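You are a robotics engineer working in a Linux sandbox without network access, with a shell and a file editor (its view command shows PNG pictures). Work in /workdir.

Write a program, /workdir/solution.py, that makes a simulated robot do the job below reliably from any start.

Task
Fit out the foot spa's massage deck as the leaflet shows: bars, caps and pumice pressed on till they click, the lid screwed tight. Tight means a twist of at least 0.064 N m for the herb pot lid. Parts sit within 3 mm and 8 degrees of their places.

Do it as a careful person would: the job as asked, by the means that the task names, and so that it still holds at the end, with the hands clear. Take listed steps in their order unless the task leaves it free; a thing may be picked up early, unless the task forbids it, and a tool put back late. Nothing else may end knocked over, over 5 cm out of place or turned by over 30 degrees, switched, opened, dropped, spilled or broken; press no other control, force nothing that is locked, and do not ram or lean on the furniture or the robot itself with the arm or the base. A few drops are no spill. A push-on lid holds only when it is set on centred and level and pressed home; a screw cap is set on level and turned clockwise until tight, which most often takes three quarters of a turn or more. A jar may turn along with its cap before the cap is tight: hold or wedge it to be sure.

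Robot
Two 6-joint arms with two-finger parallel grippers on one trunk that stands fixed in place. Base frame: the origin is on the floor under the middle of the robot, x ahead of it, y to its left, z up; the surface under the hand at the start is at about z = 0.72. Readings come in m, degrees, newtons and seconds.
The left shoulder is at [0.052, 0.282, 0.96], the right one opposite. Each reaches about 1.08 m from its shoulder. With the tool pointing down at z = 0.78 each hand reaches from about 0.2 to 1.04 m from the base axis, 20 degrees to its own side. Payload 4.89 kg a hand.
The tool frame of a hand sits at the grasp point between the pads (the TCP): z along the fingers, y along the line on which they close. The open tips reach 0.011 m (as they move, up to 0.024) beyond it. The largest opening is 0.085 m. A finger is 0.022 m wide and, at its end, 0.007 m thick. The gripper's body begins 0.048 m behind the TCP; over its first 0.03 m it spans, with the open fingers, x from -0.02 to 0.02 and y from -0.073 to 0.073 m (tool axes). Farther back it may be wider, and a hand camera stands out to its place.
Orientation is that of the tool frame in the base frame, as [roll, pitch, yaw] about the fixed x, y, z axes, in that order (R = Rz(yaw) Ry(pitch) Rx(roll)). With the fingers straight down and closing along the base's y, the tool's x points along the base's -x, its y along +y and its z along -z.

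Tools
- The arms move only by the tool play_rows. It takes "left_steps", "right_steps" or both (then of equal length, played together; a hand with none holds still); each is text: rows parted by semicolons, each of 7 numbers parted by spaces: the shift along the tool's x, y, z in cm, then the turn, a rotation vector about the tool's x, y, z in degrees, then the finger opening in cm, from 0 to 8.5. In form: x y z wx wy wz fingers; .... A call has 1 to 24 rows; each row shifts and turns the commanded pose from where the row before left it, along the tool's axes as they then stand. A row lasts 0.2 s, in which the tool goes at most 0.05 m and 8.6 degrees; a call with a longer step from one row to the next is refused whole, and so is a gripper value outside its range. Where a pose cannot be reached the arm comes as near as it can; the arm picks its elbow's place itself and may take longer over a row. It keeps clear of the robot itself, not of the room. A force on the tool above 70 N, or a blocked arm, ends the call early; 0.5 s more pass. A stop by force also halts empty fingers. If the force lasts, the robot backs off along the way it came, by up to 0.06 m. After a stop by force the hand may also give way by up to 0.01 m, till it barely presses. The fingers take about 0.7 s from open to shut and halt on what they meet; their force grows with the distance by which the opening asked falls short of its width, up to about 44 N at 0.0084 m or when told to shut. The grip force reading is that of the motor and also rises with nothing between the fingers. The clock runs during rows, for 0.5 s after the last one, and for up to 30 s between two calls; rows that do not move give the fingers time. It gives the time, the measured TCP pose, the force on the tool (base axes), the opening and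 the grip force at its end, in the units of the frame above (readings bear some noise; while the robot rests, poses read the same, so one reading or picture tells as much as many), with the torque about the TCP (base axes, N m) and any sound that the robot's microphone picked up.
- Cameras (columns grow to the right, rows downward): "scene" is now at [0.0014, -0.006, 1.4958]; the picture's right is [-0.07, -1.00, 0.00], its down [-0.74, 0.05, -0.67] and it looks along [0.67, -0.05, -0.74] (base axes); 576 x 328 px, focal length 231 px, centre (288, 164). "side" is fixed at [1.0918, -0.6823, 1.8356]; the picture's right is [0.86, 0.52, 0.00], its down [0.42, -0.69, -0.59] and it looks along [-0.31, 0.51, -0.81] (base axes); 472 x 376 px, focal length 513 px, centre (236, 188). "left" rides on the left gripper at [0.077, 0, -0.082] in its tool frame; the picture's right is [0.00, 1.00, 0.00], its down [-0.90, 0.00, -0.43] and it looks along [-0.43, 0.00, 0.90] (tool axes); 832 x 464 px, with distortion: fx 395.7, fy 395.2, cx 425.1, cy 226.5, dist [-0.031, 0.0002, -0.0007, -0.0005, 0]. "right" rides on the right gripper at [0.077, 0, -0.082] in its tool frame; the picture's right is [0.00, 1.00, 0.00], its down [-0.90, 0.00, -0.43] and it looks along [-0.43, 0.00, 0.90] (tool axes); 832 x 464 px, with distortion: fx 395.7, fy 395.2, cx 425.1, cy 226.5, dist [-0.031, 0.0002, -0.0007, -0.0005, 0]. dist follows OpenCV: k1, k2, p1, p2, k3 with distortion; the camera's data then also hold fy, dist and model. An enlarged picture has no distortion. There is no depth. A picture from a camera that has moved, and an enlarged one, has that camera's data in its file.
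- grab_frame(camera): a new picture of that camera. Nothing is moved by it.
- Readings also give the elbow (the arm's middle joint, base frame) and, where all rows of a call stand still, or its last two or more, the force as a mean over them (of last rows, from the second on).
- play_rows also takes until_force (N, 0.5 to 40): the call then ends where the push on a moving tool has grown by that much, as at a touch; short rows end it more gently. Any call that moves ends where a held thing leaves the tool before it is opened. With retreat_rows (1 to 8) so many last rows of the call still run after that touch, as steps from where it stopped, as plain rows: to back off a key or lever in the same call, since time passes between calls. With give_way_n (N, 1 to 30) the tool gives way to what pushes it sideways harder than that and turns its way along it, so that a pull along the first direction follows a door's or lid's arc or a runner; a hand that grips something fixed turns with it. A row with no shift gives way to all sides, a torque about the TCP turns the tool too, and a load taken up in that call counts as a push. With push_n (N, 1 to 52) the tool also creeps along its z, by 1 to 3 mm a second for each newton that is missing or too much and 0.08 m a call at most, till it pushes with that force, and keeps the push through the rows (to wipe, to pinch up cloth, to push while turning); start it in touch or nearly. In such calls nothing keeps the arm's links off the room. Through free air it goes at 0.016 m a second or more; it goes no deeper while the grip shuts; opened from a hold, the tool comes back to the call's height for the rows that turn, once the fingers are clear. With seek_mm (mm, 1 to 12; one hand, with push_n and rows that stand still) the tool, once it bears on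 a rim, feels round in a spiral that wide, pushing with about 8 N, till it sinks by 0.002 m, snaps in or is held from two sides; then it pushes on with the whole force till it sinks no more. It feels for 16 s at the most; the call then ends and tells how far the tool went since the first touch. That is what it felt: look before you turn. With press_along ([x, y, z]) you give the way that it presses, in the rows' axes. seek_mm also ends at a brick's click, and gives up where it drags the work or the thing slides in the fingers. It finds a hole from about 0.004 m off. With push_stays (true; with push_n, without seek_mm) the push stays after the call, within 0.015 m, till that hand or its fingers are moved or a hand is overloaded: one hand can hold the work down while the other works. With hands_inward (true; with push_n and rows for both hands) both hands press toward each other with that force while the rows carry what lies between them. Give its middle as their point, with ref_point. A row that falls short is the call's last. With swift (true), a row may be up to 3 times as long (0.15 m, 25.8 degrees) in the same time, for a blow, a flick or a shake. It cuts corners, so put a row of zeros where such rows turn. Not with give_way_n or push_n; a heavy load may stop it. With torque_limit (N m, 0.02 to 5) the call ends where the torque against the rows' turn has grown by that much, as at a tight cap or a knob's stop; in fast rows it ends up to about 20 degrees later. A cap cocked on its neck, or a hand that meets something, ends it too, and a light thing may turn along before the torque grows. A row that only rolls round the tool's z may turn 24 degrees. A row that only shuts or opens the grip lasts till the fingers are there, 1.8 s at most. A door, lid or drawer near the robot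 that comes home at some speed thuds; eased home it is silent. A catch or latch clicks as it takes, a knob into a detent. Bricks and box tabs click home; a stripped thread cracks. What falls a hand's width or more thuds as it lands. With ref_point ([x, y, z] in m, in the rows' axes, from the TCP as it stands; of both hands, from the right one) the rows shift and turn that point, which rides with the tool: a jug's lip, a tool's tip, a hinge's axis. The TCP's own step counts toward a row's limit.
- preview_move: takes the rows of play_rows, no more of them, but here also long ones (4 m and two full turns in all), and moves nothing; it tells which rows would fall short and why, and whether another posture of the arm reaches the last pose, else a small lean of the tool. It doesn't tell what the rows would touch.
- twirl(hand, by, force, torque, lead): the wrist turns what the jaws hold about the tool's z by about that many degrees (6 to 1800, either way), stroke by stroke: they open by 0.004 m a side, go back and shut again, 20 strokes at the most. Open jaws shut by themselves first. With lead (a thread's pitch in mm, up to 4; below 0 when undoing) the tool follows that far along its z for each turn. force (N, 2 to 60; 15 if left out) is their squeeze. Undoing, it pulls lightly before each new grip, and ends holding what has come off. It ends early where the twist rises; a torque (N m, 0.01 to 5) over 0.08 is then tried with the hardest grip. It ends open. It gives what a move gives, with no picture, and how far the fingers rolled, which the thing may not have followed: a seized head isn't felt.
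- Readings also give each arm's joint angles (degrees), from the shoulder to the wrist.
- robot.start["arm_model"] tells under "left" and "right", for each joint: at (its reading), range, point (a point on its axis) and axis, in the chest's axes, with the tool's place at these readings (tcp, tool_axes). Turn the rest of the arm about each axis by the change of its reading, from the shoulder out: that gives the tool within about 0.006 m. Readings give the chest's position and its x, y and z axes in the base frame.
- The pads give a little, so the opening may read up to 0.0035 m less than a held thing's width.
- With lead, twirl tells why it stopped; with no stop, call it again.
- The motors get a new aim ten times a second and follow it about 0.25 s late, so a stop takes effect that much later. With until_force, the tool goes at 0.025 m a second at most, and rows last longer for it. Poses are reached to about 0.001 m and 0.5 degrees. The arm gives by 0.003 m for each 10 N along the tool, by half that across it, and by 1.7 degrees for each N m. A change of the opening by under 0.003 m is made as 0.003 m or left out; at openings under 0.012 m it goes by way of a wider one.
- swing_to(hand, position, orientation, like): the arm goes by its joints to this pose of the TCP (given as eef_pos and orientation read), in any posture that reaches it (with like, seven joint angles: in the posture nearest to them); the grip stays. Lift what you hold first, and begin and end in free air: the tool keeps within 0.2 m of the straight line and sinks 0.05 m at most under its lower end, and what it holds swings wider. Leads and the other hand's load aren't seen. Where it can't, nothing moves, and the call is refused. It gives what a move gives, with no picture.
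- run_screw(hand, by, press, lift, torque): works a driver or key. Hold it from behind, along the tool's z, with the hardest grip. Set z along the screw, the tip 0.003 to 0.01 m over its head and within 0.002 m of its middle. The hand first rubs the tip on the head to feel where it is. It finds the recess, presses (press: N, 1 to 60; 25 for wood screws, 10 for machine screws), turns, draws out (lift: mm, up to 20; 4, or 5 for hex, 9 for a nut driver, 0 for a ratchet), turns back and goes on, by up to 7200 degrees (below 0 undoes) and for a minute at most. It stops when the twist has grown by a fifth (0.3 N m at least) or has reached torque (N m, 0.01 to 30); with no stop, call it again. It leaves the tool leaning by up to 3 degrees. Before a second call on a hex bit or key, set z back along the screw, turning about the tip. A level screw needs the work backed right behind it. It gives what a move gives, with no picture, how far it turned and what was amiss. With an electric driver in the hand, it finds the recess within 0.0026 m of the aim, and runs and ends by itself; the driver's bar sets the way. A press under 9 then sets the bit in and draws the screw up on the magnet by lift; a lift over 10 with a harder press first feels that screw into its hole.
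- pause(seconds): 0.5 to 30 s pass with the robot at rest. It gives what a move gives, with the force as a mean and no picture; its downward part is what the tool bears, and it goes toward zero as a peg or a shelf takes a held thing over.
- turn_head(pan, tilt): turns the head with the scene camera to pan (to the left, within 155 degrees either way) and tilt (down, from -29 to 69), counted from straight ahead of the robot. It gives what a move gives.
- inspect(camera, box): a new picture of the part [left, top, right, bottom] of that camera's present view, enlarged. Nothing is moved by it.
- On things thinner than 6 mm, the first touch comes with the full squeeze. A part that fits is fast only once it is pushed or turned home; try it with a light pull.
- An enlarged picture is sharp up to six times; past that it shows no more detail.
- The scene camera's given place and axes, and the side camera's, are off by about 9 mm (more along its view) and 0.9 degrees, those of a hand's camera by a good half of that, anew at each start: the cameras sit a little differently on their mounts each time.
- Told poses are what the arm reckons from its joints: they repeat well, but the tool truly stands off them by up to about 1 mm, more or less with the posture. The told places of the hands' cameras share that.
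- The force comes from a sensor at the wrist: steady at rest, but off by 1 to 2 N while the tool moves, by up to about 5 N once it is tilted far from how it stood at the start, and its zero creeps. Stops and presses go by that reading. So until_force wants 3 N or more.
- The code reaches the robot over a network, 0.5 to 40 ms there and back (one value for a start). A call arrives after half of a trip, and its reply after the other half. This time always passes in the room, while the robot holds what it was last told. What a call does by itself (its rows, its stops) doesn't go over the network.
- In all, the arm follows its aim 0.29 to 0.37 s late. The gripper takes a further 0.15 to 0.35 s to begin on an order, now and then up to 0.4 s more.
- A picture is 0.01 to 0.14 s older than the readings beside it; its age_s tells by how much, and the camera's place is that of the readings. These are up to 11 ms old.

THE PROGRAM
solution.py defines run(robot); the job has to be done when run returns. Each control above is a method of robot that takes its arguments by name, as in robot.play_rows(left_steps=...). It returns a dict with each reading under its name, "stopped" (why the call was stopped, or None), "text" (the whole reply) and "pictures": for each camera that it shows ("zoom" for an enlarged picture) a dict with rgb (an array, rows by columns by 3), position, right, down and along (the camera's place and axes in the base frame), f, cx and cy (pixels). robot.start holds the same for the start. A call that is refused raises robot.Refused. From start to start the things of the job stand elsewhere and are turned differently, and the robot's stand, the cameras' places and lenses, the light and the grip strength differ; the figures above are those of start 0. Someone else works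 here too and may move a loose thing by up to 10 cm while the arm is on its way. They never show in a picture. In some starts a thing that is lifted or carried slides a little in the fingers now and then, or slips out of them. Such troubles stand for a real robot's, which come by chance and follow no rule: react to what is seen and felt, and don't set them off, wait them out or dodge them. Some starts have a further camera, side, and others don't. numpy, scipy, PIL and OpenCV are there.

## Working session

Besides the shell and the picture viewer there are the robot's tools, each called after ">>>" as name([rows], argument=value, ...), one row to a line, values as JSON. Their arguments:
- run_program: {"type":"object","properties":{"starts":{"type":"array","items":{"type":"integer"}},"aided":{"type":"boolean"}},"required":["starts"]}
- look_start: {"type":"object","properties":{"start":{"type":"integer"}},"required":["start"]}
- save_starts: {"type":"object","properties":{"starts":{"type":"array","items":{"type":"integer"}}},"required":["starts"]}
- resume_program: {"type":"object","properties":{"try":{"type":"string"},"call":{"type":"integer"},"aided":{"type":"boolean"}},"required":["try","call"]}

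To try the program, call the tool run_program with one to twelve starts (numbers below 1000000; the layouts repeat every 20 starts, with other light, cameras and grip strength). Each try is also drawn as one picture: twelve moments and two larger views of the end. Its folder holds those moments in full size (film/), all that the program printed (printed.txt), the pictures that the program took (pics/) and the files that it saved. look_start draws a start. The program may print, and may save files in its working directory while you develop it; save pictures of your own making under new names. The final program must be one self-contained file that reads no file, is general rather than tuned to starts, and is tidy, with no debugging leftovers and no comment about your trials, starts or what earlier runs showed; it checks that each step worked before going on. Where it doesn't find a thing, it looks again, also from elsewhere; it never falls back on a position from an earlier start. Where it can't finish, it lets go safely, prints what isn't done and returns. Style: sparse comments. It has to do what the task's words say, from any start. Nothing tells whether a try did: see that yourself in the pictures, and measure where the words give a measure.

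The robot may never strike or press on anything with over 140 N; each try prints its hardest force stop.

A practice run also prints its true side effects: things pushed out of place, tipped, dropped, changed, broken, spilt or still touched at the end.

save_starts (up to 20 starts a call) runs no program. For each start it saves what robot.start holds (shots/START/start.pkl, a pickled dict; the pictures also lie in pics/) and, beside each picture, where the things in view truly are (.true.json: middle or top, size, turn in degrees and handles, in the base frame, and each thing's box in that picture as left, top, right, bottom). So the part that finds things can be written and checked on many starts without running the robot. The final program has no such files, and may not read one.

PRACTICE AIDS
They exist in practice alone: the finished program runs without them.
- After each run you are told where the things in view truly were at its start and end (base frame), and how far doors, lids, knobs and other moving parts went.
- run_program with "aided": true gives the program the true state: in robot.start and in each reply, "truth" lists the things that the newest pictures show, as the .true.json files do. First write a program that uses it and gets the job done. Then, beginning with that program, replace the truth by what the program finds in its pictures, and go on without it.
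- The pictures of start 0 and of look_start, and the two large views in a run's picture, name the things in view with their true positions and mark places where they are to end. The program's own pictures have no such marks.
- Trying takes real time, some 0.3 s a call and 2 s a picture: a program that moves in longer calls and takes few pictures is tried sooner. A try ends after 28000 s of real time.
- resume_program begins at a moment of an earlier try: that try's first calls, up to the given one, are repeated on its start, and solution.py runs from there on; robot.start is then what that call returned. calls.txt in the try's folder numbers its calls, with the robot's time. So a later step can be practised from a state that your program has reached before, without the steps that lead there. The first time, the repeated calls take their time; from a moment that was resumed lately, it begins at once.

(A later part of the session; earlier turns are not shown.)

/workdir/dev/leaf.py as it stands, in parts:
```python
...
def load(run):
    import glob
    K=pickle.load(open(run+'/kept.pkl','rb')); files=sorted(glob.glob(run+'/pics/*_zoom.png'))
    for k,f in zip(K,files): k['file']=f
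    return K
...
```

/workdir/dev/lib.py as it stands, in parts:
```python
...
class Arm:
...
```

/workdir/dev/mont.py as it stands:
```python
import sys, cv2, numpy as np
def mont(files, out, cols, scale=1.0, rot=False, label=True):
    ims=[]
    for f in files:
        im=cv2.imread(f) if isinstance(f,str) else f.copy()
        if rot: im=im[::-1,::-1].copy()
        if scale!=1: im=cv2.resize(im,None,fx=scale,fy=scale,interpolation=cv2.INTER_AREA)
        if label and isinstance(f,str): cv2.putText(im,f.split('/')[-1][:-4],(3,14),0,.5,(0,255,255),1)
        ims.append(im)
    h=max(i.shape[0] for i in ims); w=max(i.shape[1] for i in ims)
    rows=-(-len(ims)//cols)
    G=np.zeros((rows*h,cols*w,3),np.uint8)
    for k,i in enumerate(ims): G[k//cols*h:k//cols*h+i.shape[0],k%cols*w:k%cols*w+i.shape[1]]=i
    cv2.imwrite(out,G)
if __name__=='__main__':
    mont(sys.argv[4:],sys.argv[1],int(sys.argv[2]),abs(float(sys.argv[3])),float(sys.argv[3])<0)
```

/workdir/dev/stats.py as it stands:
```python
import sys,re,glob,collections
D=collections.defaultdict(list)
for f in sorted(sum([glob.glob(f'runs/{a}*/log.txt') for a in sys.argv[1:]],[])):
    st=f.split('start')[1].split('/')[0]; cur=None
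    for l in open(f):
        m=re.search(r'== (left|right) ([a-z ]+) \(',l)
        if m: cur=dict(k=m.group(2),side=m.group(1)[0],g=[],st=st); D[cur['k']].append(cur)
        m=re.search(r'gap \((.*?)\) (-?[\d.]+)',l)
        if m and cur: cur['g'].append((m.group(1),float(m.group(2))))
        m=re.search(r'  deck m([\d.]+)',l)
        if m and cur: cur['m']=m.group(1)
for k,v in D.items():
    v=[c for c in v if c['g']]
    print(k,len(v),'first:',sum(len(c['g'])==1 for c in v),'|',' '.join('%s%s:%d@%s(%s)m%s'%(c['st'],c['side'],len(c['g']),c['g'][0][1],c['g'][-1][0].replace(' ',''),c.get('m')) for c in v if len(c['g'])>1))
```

```bash
cd /workdir; ls runs/011_start29; python3 dev/stats.py 011; grep -E "SETBACK|REVIEW|left the tool|== shift" runs/011_start*/log.txt | sed 's/runs.011_start//; s/.log.txt//' | cut -c1-120 | head -60
```

```text
calls.txt
film
film.png
kept.pkl
log.txt
pics
printed.txt
solution.py
studded roller 16 first: 16 | 
ribbed roller 32 first: 31 | 35l:2@17.9(-1,0)m0
keeper bar 24 first: 23 | 31r:2@5.0(-1,0)m0
heel disc 16 first: 14 | 20l:8@13.0(1,1)m0 34l:4@13.4(0,1)m0
disc cap 28 first: 15 | 29l:11@6.3(2,0)m0 29l:11@6.5(2,0)m0 29l:11@6.6(2,0)m0 29l:11@6.3(2,0)m0 29l:11@6.6(2,0)m0 29l:11@6.4(2,0)m0 29l:11@6.5(2,0)m0 29l:11@6.4(2,0)m0 29l:11@6.6(2,0)m0 29l:11@6.4(2,0)m0 29l:11@6.4(2,0)m0 29l:11@6.5(2,0)m0 29l:11@6.3(2,0)m0
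toe pad 14 first: 13 | 30l:2@4.8(-1,0)m0
herb basket 7 first: 7 | 
herb block 7 first: 7 | 
lid 7 first: 6 | 30r:4@5.5(0,1)m0
pumice 7 first: 7 | 
29:[ 174 c91 #25]    ~ stopped in row 7 (left hand): the held thing left the tool; the commanded pose is now the measure
29:[ 174 c91 #25] SETBACK the left arm was stopped on its way
29:[ 188 c100 #28] SETBACK the ribbed roller is not where it was
29:[ 450 c244 #60]    ~ stopped in row 3 (left hand): the held thing left the tool; the commanded pose is now the measur
29:[ 450 c244 #60] SETBACK the left arm was stopped on its way
29:[ 520 c293 #65] SETBACK the disc cap does not go into its seat
29:[ 638 c368 #74] SETBACK the disc cap does not go into its seat
29:[ 718 c421 #79] SETBACK the disc cap does not go into its seat
29:[ 798 c474 #84] SETBACK the disc cap does not go into its seat
29:[ 878 c527 #89] SETBACK the disc cap does not go into its seat
29:[ 958 c580 #94] SETBACK the disc cap does not go into its seat
29:[1039 c633 #99] SETBACK the disc cap does not go into its seat
29:[1120 c686 #104] SETBACK the disc cap does not go into its seat
29:[1200 c739 #109] SETBACK the disc cap does not go into its seat
29:[1280 c792 #114] SETBACK the disc cap does not go into its seat
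29:[1360 c845 #119] SETBACK the disc cap does not go into its seat
29:[1441 c898 #124] SETBACK the disc cap does not go into its seat
29:[1522 c951 #129] SETBACK the disc cap does not go into its seat
30:[ 181 c92 #26] SETBACK the studded roller has slid in the fingers
30:[ 290 c148 #39]    ~ stopped in row 7 (right hand): the held thing left the tool; the commanded pose is now the measu
30:[ 290 c148 #39] SETBACK the right arm was stopped on its way
30:[ 402 c207 #51]    ~ stopped in row 3 (right hand): the held thing left the tool; the commanded pose is now the measu
30:[ 402 c207 #51] SETBACK the right arm was stopped on its way
30:[ 693 c362 #85] SETBACK the herb basket is not between the fingers
31:[ 147 c70 #20] == shift left ribbed roller 14.0 (864.8 95.3 728.4 | 0.0 0.0 -0.0) (0.0 0.0 29.4 | 0.0 0.0 0.0) -> (75
31:[ 221 c105 #28] == shift left ribbed roller 14.0 (865.3 155.3 728.4 | 0.0 0.0 -0.1) (0.0 0.0 29.4 | 0.0 0.0 0.0) -> (
31:[ 296 c140 #36] == shift left studded roller 13.7 (864.8 35.9 728.4 | 0.0 0.0 -0.4) (0.0 0.0 29.4 | 0.0 0.0 0.0) -> (
33:[ 152 c73 #21]    ~ stopped in row 3 (left hand): the held thing left the tool; the commanded pose is now the measure
33:[ 152 c73 #21] SETBACK the left arm was stopped on its way
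33:[ 236 c119 #33]    ~ stopped in row 3 (left hand): the held thing left the tool; the commanded pose is now the measur
33:[ 236 c119 #33] SETBACK the left arm was stopped on its way
33:[ 289 c150 #41]    ~ stopped in row 6 (left hand): the held thing left the tool; the commanded pose is now the measur
33:[ 289 c150 #41] SETBACK the left arm was stopped on its way
33:[ 640 c336 #79] SETBACK the toe pad has slid in the fingers
35:[ 629 c321 #74] SETBACK the herb block is not between the fingers
```

```bash
cd /workdir && sed -n '/ 4[34][0-9] c2[34]/,/ 520 c293/p' runs/011_start29/log.txt | grep -v "gap\|touch$" | cut -c1-150 | tail -16; python3 dev/show.py 011_start29 60 61 63 64 -n -s 0.8
```

```text
[ 439 c237 #58]   survey m0.86 s0.67 r0.07 (745.0 0.2 729.1 | 0.0 -0.0 -0.0)
[ 439 c237 #58] == left disc cap (605.0 -70.2 729.1 | 0.0 0.0 -0.0) -> (46.0 108.0 27.1 | 0.0 0.0 0.0) 0
[ 442 c239 #59] look (604.6 -69.9 729.1 | 0.0 0.0 -0.0) 14.0 0 0.036000000000000004
[ 447 c242 #60]   around m1.00 s1.00 r0.11 vs above (-0.0 -0.2 0.0 | -0.0 0.0 0.0) z error 0.0
[ 449 c243 #60]   grip F[0.3 0.2 0.2] T[-0.04  0.06  0.  ] w18.4 g26
[ 449 c243 #60]   load (0.1 -0.0 -25.8 | 0.0 0.0 0.0)
[ 450 c244 #60]    ~ stopped in row 3 (left hand): the held thing left the tool; the commanded pose is now the measured one
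[ 450 c244 #60] SETBACK the left arm was stopped on its way
[ 457 c251 #62]   survey m0.87 s0.68 r0.07 (744.8 -0.2 729.1 | 0.0 -0.0 -0.0)
[ 457 c251 #62] == left disc cap (611.7 -102.4 729.1 | 0.0 0.0 0.0) -> (46.0 108.0 27.1 | 0.0 0.0 0.0) 0
[ 461 c253 #63] look (611.6 -102.0 729.1 | 0.0 0.0 -0.0) 14.0 0 0.036000000000000004
[ 466 c256 #64]   around m1.00 s1.00 r0.31 vs above (1.1 -0.1 0.0 | 0.0 0.0 -0.0) z error 2.5
[ 469 c257 #64]   grip F[ 0.4  0.1 -0.1] T[0.   0.07 0.01] w18.0 g20
[ 469 c257 #64]   load (1.2 -0.0 -27.4 | 0.0 0.0 0.0)
[ 475 c261 #65]   held [0 0] 0.64 0.0  w18.0 g20
[ 475 c261 #65]   deck m0 (744.8 0.0 729.1 | 0.0 0.0 -0.0) at seat (0.0 0.2 0.0 | 0.0 0.0 0.0)
```

View /workdir/pics/m1.png

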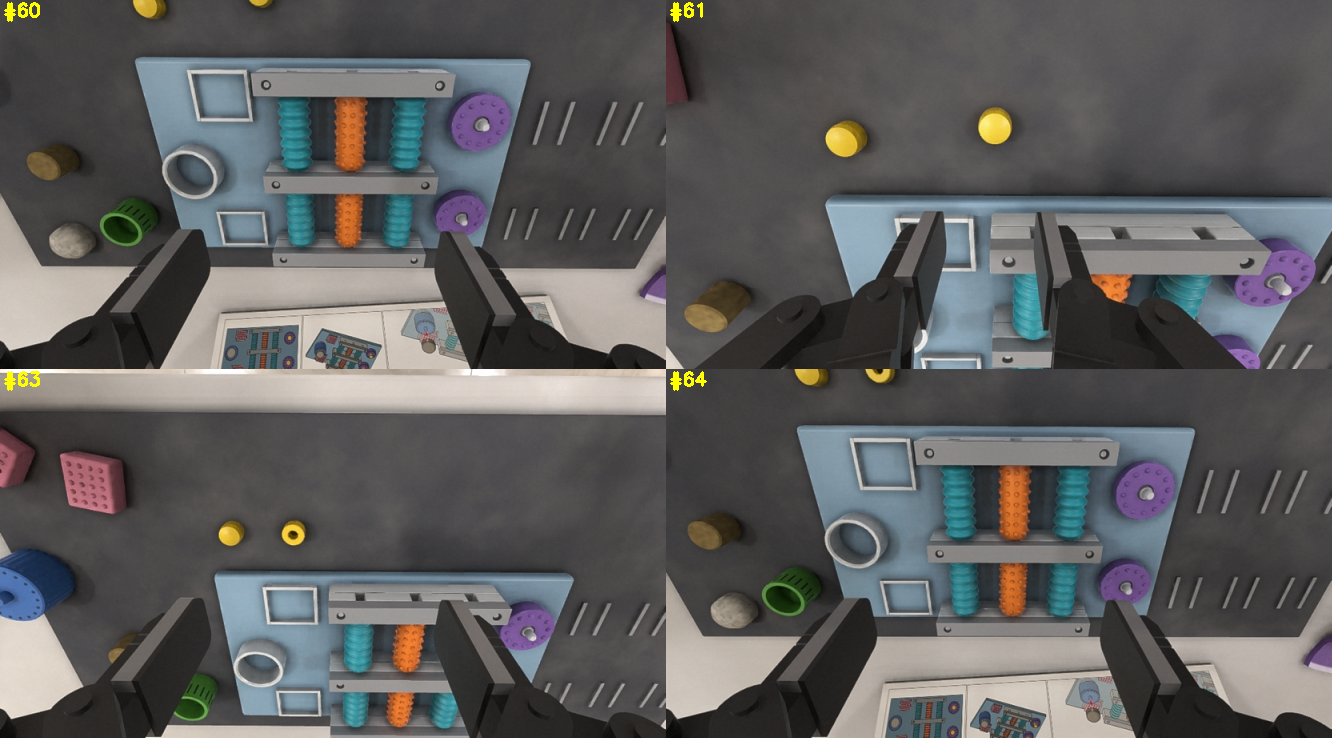

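```bash
cd /workdir && sed -i "s#files=sorted(glob.glob(run+'/pics/\*_zoom.png'))#files=sorted(glob.glob(run+'/pics/*_zoom.png'),key=lambda f:int(f.split('/')[-1].split('_')[0]))#" dev/leaf.py; for s in 29 30 33; do grep -E -B7 -A7 "left the tool|has slid" runs/011_start$s/log.txt | grep -E "==|left the tool|slid|held|look|--" | sed -E 's/; the commanded.*//; s/\| -?0.0 -?0.0/|/g' | cut -c1-110; done
```

```text
[ 160 c83 #23] == left ribbed roller (856.5 316.7 729.1 | 143.5) -> (-40.0 46.0 18.2 | 0.0) 0
[ 164 c85 #24] look (856.8 316.9 729.1 | 143.4) 13.6 180 0.044000000000000004
[ 174 c91 #25]    ~ stopped in row 7 (left hand): the held thing left the tool
[ 183 c98 #27] == left ribbed roller (813.5 245.6 729.1 | -1.5) -> (-40.0 46.0 18.2 | 0.0) 0
[ 196 c105 #30] == left ribbed roller (760.2 247.6 729.1 | -2.5) -> (-40.0 46.0 18.2 | 0.0) 0
[ 200 c107 #31] look (760.0 247.6 729.1 | -2.6) 14.0 0 0.044000000000000004
--
[ 439 c237 #58] == left disc cap (605.0 -70.2 729.1 | -0.0) -> (46.0 108.0 27.1 | 0.0) 0
[ 442 c239 #59] look (604.6 -69.9 729.1 | -0.0) 14.0 0 0.036000000000000004
[ 450 c244 #60]    ~ stopped in row 3 (left hand): the held thing left the tool
[ 457 c251 #62] == left disc cap (611.7 -102.4 729.1 | 0.0) -> (46.0 108.0 27.1 | 0.0) 0
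[ 461 c253 #63] look (611.6 -102.0 729.1 | -0.0) 14.0 0 0.036000000000000004
[ 165 c82 #23] == left studded roller (865.4 134.9 728.7 | -0.1) -> (40.0 0.0 18.2 | 0.0) 0
[ 168 c84 #24] look (865.8 134.9 728.7 | 0.0) 14.0 0 0.044000000000000004
[ 181 c92 #26]   held [ 0 -5] 0.54 -1.9  w25.6 g17
[ 181 c92 #26] SETBACK the studded roller has slid in the fingers
[ 204 c103 #28] == left studded roller (865.6 134.8 728.7 | 0.5) -> (40.0 0.0 18.2 | 0.0) 0
[ 208 c105 #29] look (865.8 134.9 728.7 | 0.1) 13.9 0 0.044000000000000004
--
[ 274 c140 #37] == right keeper bar (656.1 14.3 728.8 | 91.3) -> (80.0 0.0 38.6 | 90.0) 0
[ 279 c142 #38] look (655.2 14.3 728.8 | 91.5) 13.0 180 0.034
[ 290 c148 #39]    ~ stopped in row 7 (right hand): the held thing left the tool
[ 300 c155 #41] == right keeper bar (665.7 10.5 728.8 | 98.2) -> (80.0 0.0 38.6 | 90.0) 0
[ 306 c157 #42] look (665.6 10.6 728.8 | 98.2) 13.1 180 0.034
--
[ 388 c200 #49] == right keeper bar (602.8 -165.6 728.8 | 90.8) -> (-80.0 0.0 38.6 | 90.0) 0
[ 393 c202 #50] look (602.0 -165.2 728.8 | 90.9) 13.0 180 0.034
[ 402 c207 #51]    ~ stopped in row 3 (right hand): the held thing left the tool
[ 412 c214 #53] == right keeper bar (597.6 -163.8 728.8 | 95.6) -> (-80.0 0.0 38.6 | 90.0) 0
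[ 418 c216 #54] look (597.5 -163.6 728.8 | 95.6) 13.1 180 0.034
[ 138 c66 #19] == left ribbed roller (714.9 105.6 729.2 | -0.0) -> (-40.0 46.0 18.2 | 0.0) 0
[ 142 c68 #20] look (715.0 105.7 729.2 | -0.0) 14.0 0 0.044000000000000004
[ 152 c73 #21]    ~ stopped in row 3 (left hand): the held thing left the tool
[ 163 c80 #23] == left ribbed roller (715.1 104.1 729.2 | 0.1) -> (-40.0 46.0 18.2 | 0.0) 0
[ 168 c82 #24] look (715.6 104.5 729.2 | 0.2) 14.0 0 0.044000000000000004
--
[ 223 c112 #31] == left ribbed roller (604.6 -14.7 729.2 | 0.0) -> (40.0 -46.0 18.2 | 0.0) 0
[ 226 c114 #32] look (604.9 -14.5 729.2 | -0.0) 13.5 0 0.044000000000000004
[ 236 c119 #33]    ~ stopped in row 3 (left hand): the held thing left the tool
[ 245 c126 #35] == left ribbed roller (604.9 -14.9 729.2 | 0.2) -> (40.0 -46.0 18.2 | 0.0) 0
[ 249 c128 #36] look (605.3 -15.1 729.2 | 0.1) 13.0 0 0.044000000000000004
--
[ 274 c142 #39] == left keeper bar (504.9 -133.9 729.2 | 91.4) -> (0.0 0.0 38.6 | 90.0) 0
[ 279 c144 #40] look (504.7 -134.3 729.2 | 91.4) 13.0 180 0.034
[ 289 c150 #41]    ~ stopped in row 6 (left hand): the held thing left the tool
[ 300 c157 #43] == left keeper bar (509.8 -137.2 729.2 | 96.5) -> (0.0 0.0 38.6 | 90.0) 0
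[ 305 c159 #44] look (510.0 -137.0 729.2 | 96.5) 13.1 180 0.034
--
[ 617 c325 #76] == right toe pad (759.5 -422.7 728.7 | 127.5) -> (-66.0 -107.0 14.0 | 90.0) 0
[ 621 c327 #77] look (759.5 -422.6 728.7 | 127.7) 13.4 180 0.052000000000000005
[ 640 c336 #79]   held [ 2 -5] 0.49 -2.0  w32.8 g20
[ 640 c336 #79] SETBACK the toe pad has slid in the fingers
[ 662 c347 #81] == right toe pad (494.2 -299.4 728.7 | 0.3) -> (-66.0 -107.0 14.0 | 90.0) 0
[ 666 c349 #82] look (494.3 -299.5 728.7 | 0.1) 14.0 0 0.052000000000000005
```

```bash
cd /workdir && cp -r src src_v011 && cp solution.py dev/solution_v011.py && python3 - <<'EOF'
import pickle,sys
sys.path.insert(0,'dev')
from lib import *
class R: start=pickle.load(open('shots/0/start.pkl','rb'))
a=Arm(R,'right'); print(a.base,a.offset,a.span,a.wrist,a.tool); print(R.start['arm_model']['right']['range'])
EOF
cat src/f_job.py | sed -n '/def press/,$p' | head -5; python3 -c "
import cv2
im=cv2.imread('start0/pics/000_side.png'); cv2.imwrite('pics/m1.png',cv2.resize(im,None,fx=2.2,fy=2.2,interpolation=cv2.INTER_CUBIC))"
```

```text
[ 0.06   -0.42    0.9601] 0.13394358999999997 0.8171129618551538 0.09994959790216973 0.24206693000000004
[[-170.0, 170.0], [-95.0, 112.0], [0.0, 0.0], [2.0, 164.0], [-66.0, 273.0], [-170.0, 170.0], [-175.0, 175.0]]
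    def press(self, arm, kind, seat):
        """Presses a part home with the shut fingertips."""
        top = pose(apply(self.scene.deck @ seat, (0, 0, kind.height + tip_depth(0))), yaw_of(arm.aim))
        arm.asked = 0.0
        if apart(arm.aim, top) > 0.04:
```

View /workdir/pics/m1.png

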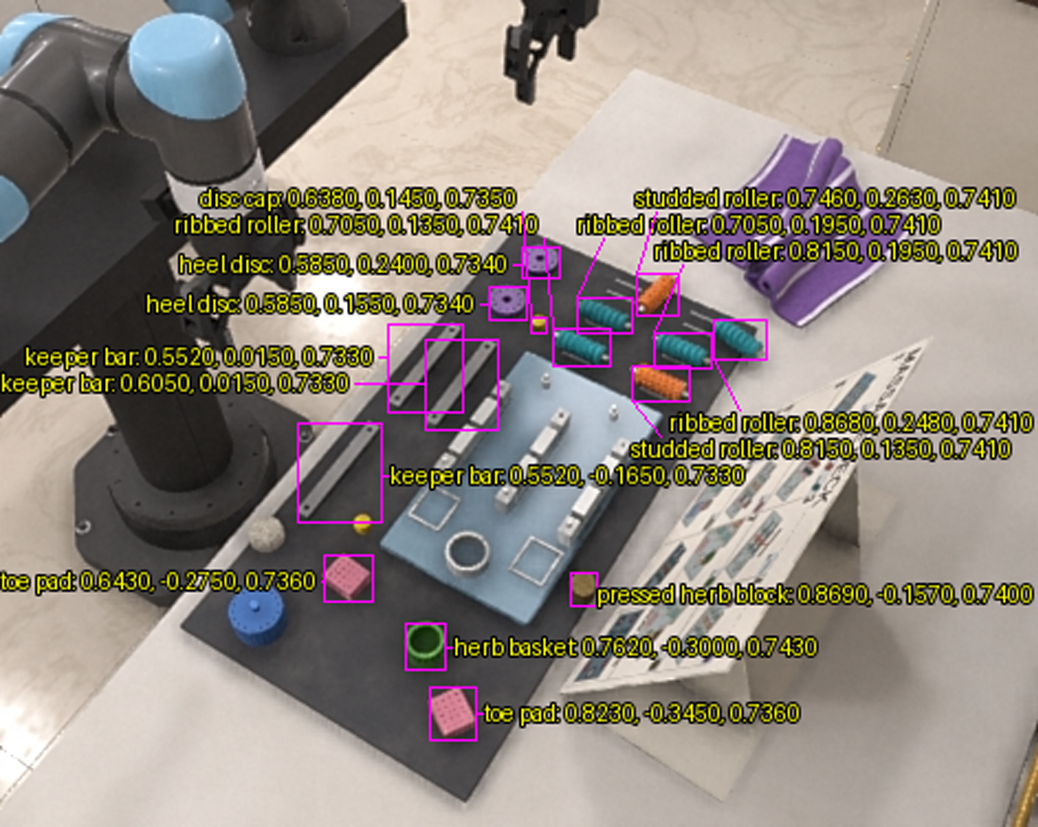

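```bash
cd /workdir; wc -l src/*.py build.py; cat build.py; cat src/a_geo.py src/b_models.py
```

```text
  184 src/a_geo.py
  120 src/b_models.py
  263 src/c_vision.py
  132 src/d_arm.py
   89 src/e_scene.py
  436 src/f_job.py
   38 src/z_debug.py
    9 build.py
 1271 total
import sys, glob, re
final = '--final' in sys.argv
main = [a for a in sys.argv[1:] if not a.startswith('--')]
files = sorted(glob.glob('/workdir/src/[a-y]_*.py')) + ([] if final else ['/workdir/src/z_debug.py']) + main
s = ''.join(open(f).read() for f in files)
if final: s = ''.join(l for l in s.splitlines(True) if not l.rstrip().endswith('#D'))
compile(s, 'solution.py', 'exec')
open('/workdir/solution.py', 'w').write(s)
if not final: open('/workdir/dev/lib.py', 'w').write(s)
import cv2
import numpy as np
from scipy.spatial import ConvexHull
from scipy.spatial.transform import Rotation

MM = 0.001


# ---------------------------------------------------------------- poses

def pose(xyz=(0, 0, 0), yaw=0.0, pitch=0.0, roll=0.0):
    T = np.eye(4)
    T[:3, :3] = Rotation.from_euler('xyz', [roll, pitch, yaw], degrees=True).as_matrix()
    T[:3, 3] = xyz
    return T


def twist(d):
    T = np.eye(4)
    T[:3, :3] = Rotation.from_rotvec(d[3:]).as_matrix()
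    T[:3, 3] = d[:3]
    return T


def untwist(T):
    return np.r_[T[:3, 3], Rotation.from_matrix(T[:3, :3]).as_rotvec()]


def inv(T):
    return np.linalg.inv(T)


def apply(T, P):
    return np.asarray(P) @ T[:3, :3].T + T[:3, 3]


def yaw_of(T):
    return np.degrees(np.arctan2(T[1, 0], T[0, 0]))


def tilt_of(T):
    return np.degrees(np.arccos(np.clip(T[2, 2], -1, 1)))


def raised(T, dz):
    return pose((0, 0, dz)) @ T


def upright(T):
    return pose(T[:3, 3], yaw_of(T))


def apart(A, B):
    return np.linalg.norm(A[:2, 3] - B[:2, 3])


def wrap(a, period=360.0):
    return (a + period / 2) % period - period / 2


def ramp(x, lo, hi):
    return np.clip((x - lo) / (hi - lo), 0, 1)


def spread(xyz, angles):
    """Standard deviations of a pose, from mm and degrees."""
    return np.r_[np.ones(3) * xyz * MM, np.radians(np.ones(3) * angles)]


# ---------------------------------------------------------------- shapes (given in mm)

class Piece:
    """A convex lump of one colour. Only outlines of traced pieces are looked for in pictures."""

    def __init__(self, colour, points, traced=True):
        self.colour, self.traced = colour, traced
        self.points = np.asarray(points, float) * MM
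        self.low, self.high = self.points.min(0), self.points.max(0)
        self.planes = np.unique(ConvexHull(self.points).equations.round(7), axis=0)


def lathe(profile, x=0.0, y=0.0, n=48):
    a = np.arange(n) * 2 * np.pi / n
    return np.concatenate([np.c_[x + r * np.cos(a), y + r * np.sin(a), np.full(n, z)] for r, z in profile])


def along_x(profile):
    return lathe(profile, n=32)[:, [2, 0, 1]]


def brick(x, y, sx, sy, z0, z1, r=0.0, foot=False):
    """A box whose upright and top edges (with foot, also its lower ones) are rounded by r."""
    arc = np.radians([0, 30, 60, 90])
    levels = [(r * np.cos(b), z1 - r + r * np.sin(b)) for b in arc]
    levels += [(r * np.cos(b), z0 + r - r * np.sin(b)) for b in arc] if foot else [(r, z0)]
    return np.array([[x + i * (sx / 2 - r + q * np.cos(a)), y + j * (sy / 2 - r + q * np.sin(a)), z]
                     for q, z in levels for i in (-1, 1) for j in (-1, 1) for a in arc])


# ---------------------------------------------------------------- pictures

# hue, hue tolerance, saturation from..to at which the colour begins, saturation at which it ends
COLOURS = dict(teal=(187, 12, .30, .50, 2), orange=(24, 10, .45, .65, 2), purple=(266, 22, .18, .32, 2),
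               yellow=(48, 10, .50, .66, 2), pink=(345, 22, .16, .28, 2), green=(103, 30, .22, .40, 2),
               brown=(39, 12, .24, .40, .80), blue=(216, 12, .36, .50, 2), deck=(200, 25, .07, .18, .52))


def hsv(rgb):
    out = cv2.cvtColor(np.ascontiguousarray(rgb, np.float32), cv2.COLOR_RGB2HSV)
    return out[..., 0], out[..., 1] * out[..., 2] / (out[..., 2] + 4), out[..., 2]


def likeness(rgb, colour):
    h, s, _ = hsv(rgb)
    hue, tol, lo, hi, end = COLOURS[colour]
    return ramp(np.abs(wrap(h - hue)), 1.5 * tol, 0.7 * tol) * ramp(s, lo, hi) * ramp(s, end, end - .1)


def contrast(inner, outer, colour):
    """How much the change from inner to outer looks like the rim of a thing of this colour, 0 to 1."""
    if colour in COLOURS:
        return likeness(inner, colour) - likeness(outer, colour)
    (_, si, vi), (_, so, vo) = hsv(inner), hsv(outer)
    step = np.log((vi + 8) / (vo + 8))
    if colour in ('hole', 'black'):
        return ramp(-step, .1, .7 if colour == 'hole' else 1.1)
    if colour == 'white':
        blue = [(c[..., 2] - c[..., 0]) / (c.max(-1) + 8) for c in (inner, outer)]
        return ramp(blue[1] - blue[0], .04, .25) * ramp(blue[0], .14, .06) * ramp(si, .3, .2)
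    return ramp(si, .35, .22) * np.clip(np.maximum(step / .6, -step / .9) + np.maximum(so - si, 0) / .3, 0, 1)


# The hand frame is the tool frame with x and z reversed, so that z is up when the fingers point down.
FLIP = np.diag([-1.0, 1.0, -1.0, 1.0])
CAMERA = pose((-0.077, 0, 0.0813)) @ pose(pitch=-25.5) @ pose(yaw=90, roll=180)


class View:
    """A white-balanced picture with its camera; cam is the camera's pose (right, down, along)."""

    def __init__(self, picture, gains, mount):
        self.told = np.eye(4)
        axes = np.array([picture[k] for k in ('right', 'down', 'along')], float).T
        self.told[:3, :3] = Rotation.from_matrix(axes).as_matrix()
        self.told[:3, 3] = picture['position']
        self.cam, self.hand = self.told @ mount, self.told @ inv(CAMERA)
        self.f, self.centre = float(picture['f']), np.array([picture['cx'], picture['cy']], float)
        self.rgb = cv2.GaussianBlur(picture['rgb'].astype(np.float32) * np.float32(gains), (0, 0), 0.7)
        self.size = np.array(self.rgb.shape[1::-1])

    def project(self, P):
        q = (np.asarray(P) - self.cam[:3, 3]) @ self.cam[:3, :3]
        return q[..., :2] / np.maximum(q[..., 2:], 0.01) * self.f + self.centre - 0.5

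    def rays(self, uv):
        q = (np.asarray(uv, float) + 0.5 - self.centre) / self.f
        return np.concatenate([q, np.ones_like(q[..., :1])], -1) @ self.cam[:3, :3].T

    def on_level(self, uv, z):
        d = self.rays(uv)
        return self.cam[:3, 3] + d * (z - self.cam[2, 3]) / np.minimum(d[..., 2:], -0.05)

    def depth(self, P):
        return (np.asarray(P) - self.cam[:3, 3]) @ self.cam[:3, 2]

    def inside(self, uv, margin=3):
        return ((uv > margin) & (uv < self.size - 1 - margin)).all(-1)

    def sample(self, uv):
        uv = np.float32(uv)
        return cv2.remap(self.rgb, uv[..., 0], uv[..., 1], cv2.INTER_LINEAR, borderMode=cv2.BORDER_REPLICATE)

    def hit_depth(self, uv, piece, T):
        """Depth at which the rays through uv enter the piece; infinite for those that miss it."""
        out = np.full(len(uv), np.inf)
        corners = self.project(apply(T, piece.points))
        near = ((uv >= corners.min(0)) & (uv <= corners.max(0))).all(1)
        if near.any():
            eye = apply(inv(T), self.cam[:3, 3])
            rate = self.rays(uv[near]) @ T[:3, :3] @ piece.planes[:, :3].T
            t = -(piece.planes[:, :3] @ eye + piece.planes[:, 3]) / np.where(np.abs(rate) < 1e-9, 1e-9, rate)
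            enter, leave = np.where(rate < 0, t, 0).max(1), np.where(rate >= 0, t, np.inf).min(1)
            out[near] = np.where(enter < leave, enter, np.inf)
        return out


# ---------------------------------------------------------------- the kit

class Kind:
    """A sort of part, in mm. Its frame lies at the middle of its foot, and the fingers close along its y."""

    def __init__(self, name, shape, size, tips, entry, squeeze=5.0, shift=0.0, rough=0.5, short=0.0, clicks=False):
        self.name, self.shape, self.colour = name, shape, shape[0].colour
        self.length, self.width, self.height = (v * MM for v in size)
        self.round = size[0] == size[1]
        self.tips = tips * MM        # height of the fingertips over the foot
        self.shift = shift * MM      # of the grip from the middle, along x
        self.entry = entry * MM      # way down from first meeting the seat to home
        self.short = short * MM      # last of that way, which it doesn't go by being lowered
        self.squeeze, self.rough, self.clicks = squeeze * MM, rough * MM, clicks


def roller(colour, profiles):
    axle = along_x([(3.2, -38.5), (3.2, 38.5)])
    return [Piece(colour, along_x(p) + [0, 0, 12.7]) for p in profiles] + [Piece('steel', axle + [0, 0, 12.7], False)]


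RIB = [(10.3, -4.43), (12.3, -1.48), (13.05, 0), (12.3, 1.48), (10.3, 4.43)]
RIBBED = Kind('ribbed roller', roller('teal', [[(r, x + 8.86 * i) for r, x in RIB] for i in range(-3, 4)]),
              (62, 26, 26), tips=6, entry=20.5)
STUDDED = Kind('studded roller', roller('orange', [[(10.1, -31), (11.1, -30), (12.6, -26), (12.6, 26), (11.1, 30), (10.1, 31)]]),
               (62, 26, 26), tips=6, entry=20.5, rough=1.6)
BAR = Kind('keeper bar', [Piece('grey', brick(0, 0, 144, 16, 9.9, 10))]
           + [Piece('hole', lathe([(3.5, 9.95), (3.5, 10.05)], x, 0, 24)) for x in (-62, 62)]
           + [Piece('side', brick(0, 0, 144, 16, 0, 9.9), False)],
           (144, 16, 10), tips=2.5, entry=8, shift=-23, squeeze=8, short=1.2, clicks=True)
DISC = Kind('heel disc', [Piece('purple', lathe([(24, 0), (24, 11.8), (23.4, 12.5)]))], (48, 48, 13), tips=3, entry=22)
CAP = Kind('disc cap', [Piece('yellow', lathe([(9, 0), (9, 8), (8.4, 11.8), (4, 13.5), (0.5, 14)], n=32))],
           (18, 18, 14), tips=2.5, entry=8.6, short=2.2, clicks=True)
PAD = Kind('toe pad', [Piece('pink', brick(0, 0, 40, 34, -0.2, 16.3, 1.5, True))], (40, 34, 17), tips=7.5, entry=5, squeeze=6)
BASKET = Kind('herb basket', [Piece('green', lathe([(18.7, 0), (19.5, 0.9), (19.5, 29.5)]))],
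              (39, 39, 30), tips=20.5, entry=18, squeeze=3)
BLOCK = Kind('herb block', [Piece('brown', lathe([(13.3, 0), (14, 0.8), (14, 22.3), (12.7, 23.6)]))],
             (28, 28, 24), tips=18, entry=20, squeeze=3, short=2.8)
LID = Kind('lid', [Piece('blue', lathe([(28, 0), (28, 30.3), (27, 32.2)])), Piece('blue', lathe([(4.8, 32), (4.8, 40.5)], n=16))],
           (56, 56, 32), tips=18, entry=26, squeeze=6, short=4.5)
PUMICE = Kind('pumice', [Piece('grey', lathe([(19, 0), (19, 9), (18.5, 13.7), (14, 18.7), (1, 21.3)]))],
              (38, 38, 22), tips=2.5, entry=8.5, short=1.5, clicks=True)
ROLLERS = (STUDDED, RIBBED)
KINDS = [STUDDED, RIBBED, BAR, DISC, CAP, PAD, BASKET, BLOCK, LID, PUMICE]


def deck_shape():
    """The deck's frame lies on the mat under the middle rail, with y toward the heel spindles."""
    white = []
    for x in (-80, 0, 80):
        white.append(brick(x, 0, 16, 144, 14, 27.7, 1))
        white += [brick(x, y, 16, size, 26.7, 38.6, 1) for y, size in ((-61, 22), (-23, 38), (23, 38), (61, 22))]
        white += [lathe([(3.3, 38.6), (3.3, 44.5), (2.3, 46.5)], x, y, 16) for y in (-62, 62)]
    for k in (-1, 1):
        white.append(lathe([(5.55, 14), (5.55, 26.6), (5, 27.1)], 46 * k, 108, 24))
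        white.append(lathe([(3.6, 27.1), (3.6, 33.7), (2.6, 35.7)], 46 * k, 108, 16))
        white += [brick(66 * k + j * 19.3, -107, 2.8, 47.4, 14, 18.8, 0.5) for j in (-1, 1)]
        white += [brick(66 * k, -107 + j * 22.3, 41.4, 2.8, 14, 18.8, 0.5) for j in (-1, 1)]
    white.append(lathe([(23.8, 14), (23.8, 31.2), (23.1, 31.9)], 0, -141))
    return [Piece('deck', brick(0, -15, 190, 320, 1.4, 14, 4.3, True))] + [Piece('white', p) for p in white]


DECK = deck_shape()
PLATE = pose((0, -0.015, 0))


def leaflet_steps():
    """The leaflet's steps in their order, each a list of (kind, pose on the deck)."""
    def seat(kind, x, y, z, yaw=0):
        return kind, pose(np.array([x, y, z]) * MM, yaw)

    return [[seat(RIBBED if y else STUDDED, x, y, 18.2) for x in (40, -40) for y in (0, -46, 46)],
            [seat(BAR, x, 0, 38.6, 90) for x in (80, 0, -80)],
            [seat(DISC, x, 108, 14) for x in (46, -46)],
            [seat(CAP, x, 108, 27.1) for x in (46, -46)],
            [seat(PAD, x, -107, 14, 90) for x in (66, -66)],
            [seat(BASKET, 0, -141, 14)],
            [seat(BLOCK, 0, -141, 24)],
            [seat(LID, 0, -141, 22)],
            [seat(PUMICE, 0, -141, 54.2)]]


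STEPS = leaflet_steps()


def tip_depth(opening):
    """How far the fingertips reach beyond the TCP; they swing on an arc."""
    return np.sqrt(0.057 ** 2 - (opening / 2 - 0.0065) ** 2) - 0.0332


def finger_boxes(opening):
    """Half depth in x and ranges of y and z, in mm, of the links of one finger and of the hand's body."""
    w, tip = opening / 2 / MM, -tip_depth(opening) / MM
    return [(11, w, w + 6.5, tip, tip + 37), (7.5, w + 6.5, w + 13.5, tip + 7, tip + 45),
            (15, w + 1, w + 19, tip + 36, 60), (20, 0, min(w + 42, 75), 48, 80), (9, w + 15, min(w + 40, 75), tip + 42, 60)]


def gripper_shape(opening):
    pieces = []
    w, tip = opening / 2 / MM, -tip_depth(opening) / MM
    pad = [(k * (6 + 5 * np.sin(a)), tip + 5 - 5 * np.cos(a)) for k in (-1, 1) for a in np.radians(range(0, 91, 15))]
    pad += [(-11, tip + 37), (11, tip + 37)]
    for k in (-1, 1):
        pieces.append(Piece('black', [(x, k * y, z) for x, z in pad for y in (w, w + 1.5)]))
        pieces.append(Piece('black', [(x, k * y, z) for x, z in pad for y in (w + 1.5, w + 6.5)], False))
        pieces += [Piece('black', brick(0, k * (y0 + y1) / 2, 2 * x, y1 - y0, z0, z1), False)
                   for x, y0, y1, z0, z1 in finger_boxes(opening)[1:]]
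    return pieces


def gripper_points(opening):
    """Points on the lower and outer faces of the fingers, the hand's body and its camera."""
    boxes = finger_boxes(opening)
    points = [(a, k * b, c) for x, y0, y1, z0, z1 in boxes for k in (-1, 1)
              for a in np.linspace(-x, x, 5) for b in (y0, y1) for c in (z0, z0 + 7, z0 + 16)]
    points += [(a, b, c) for a in (-100, -60) for b in (-25, 25) for c in (62, 105)]
    points += [(50 * np.cos(a), 50 * np.sin(a), c) for a in np.arange(8) * np.pi / 4 for c in (90, 200)]
    return np.array(points) * MM
```

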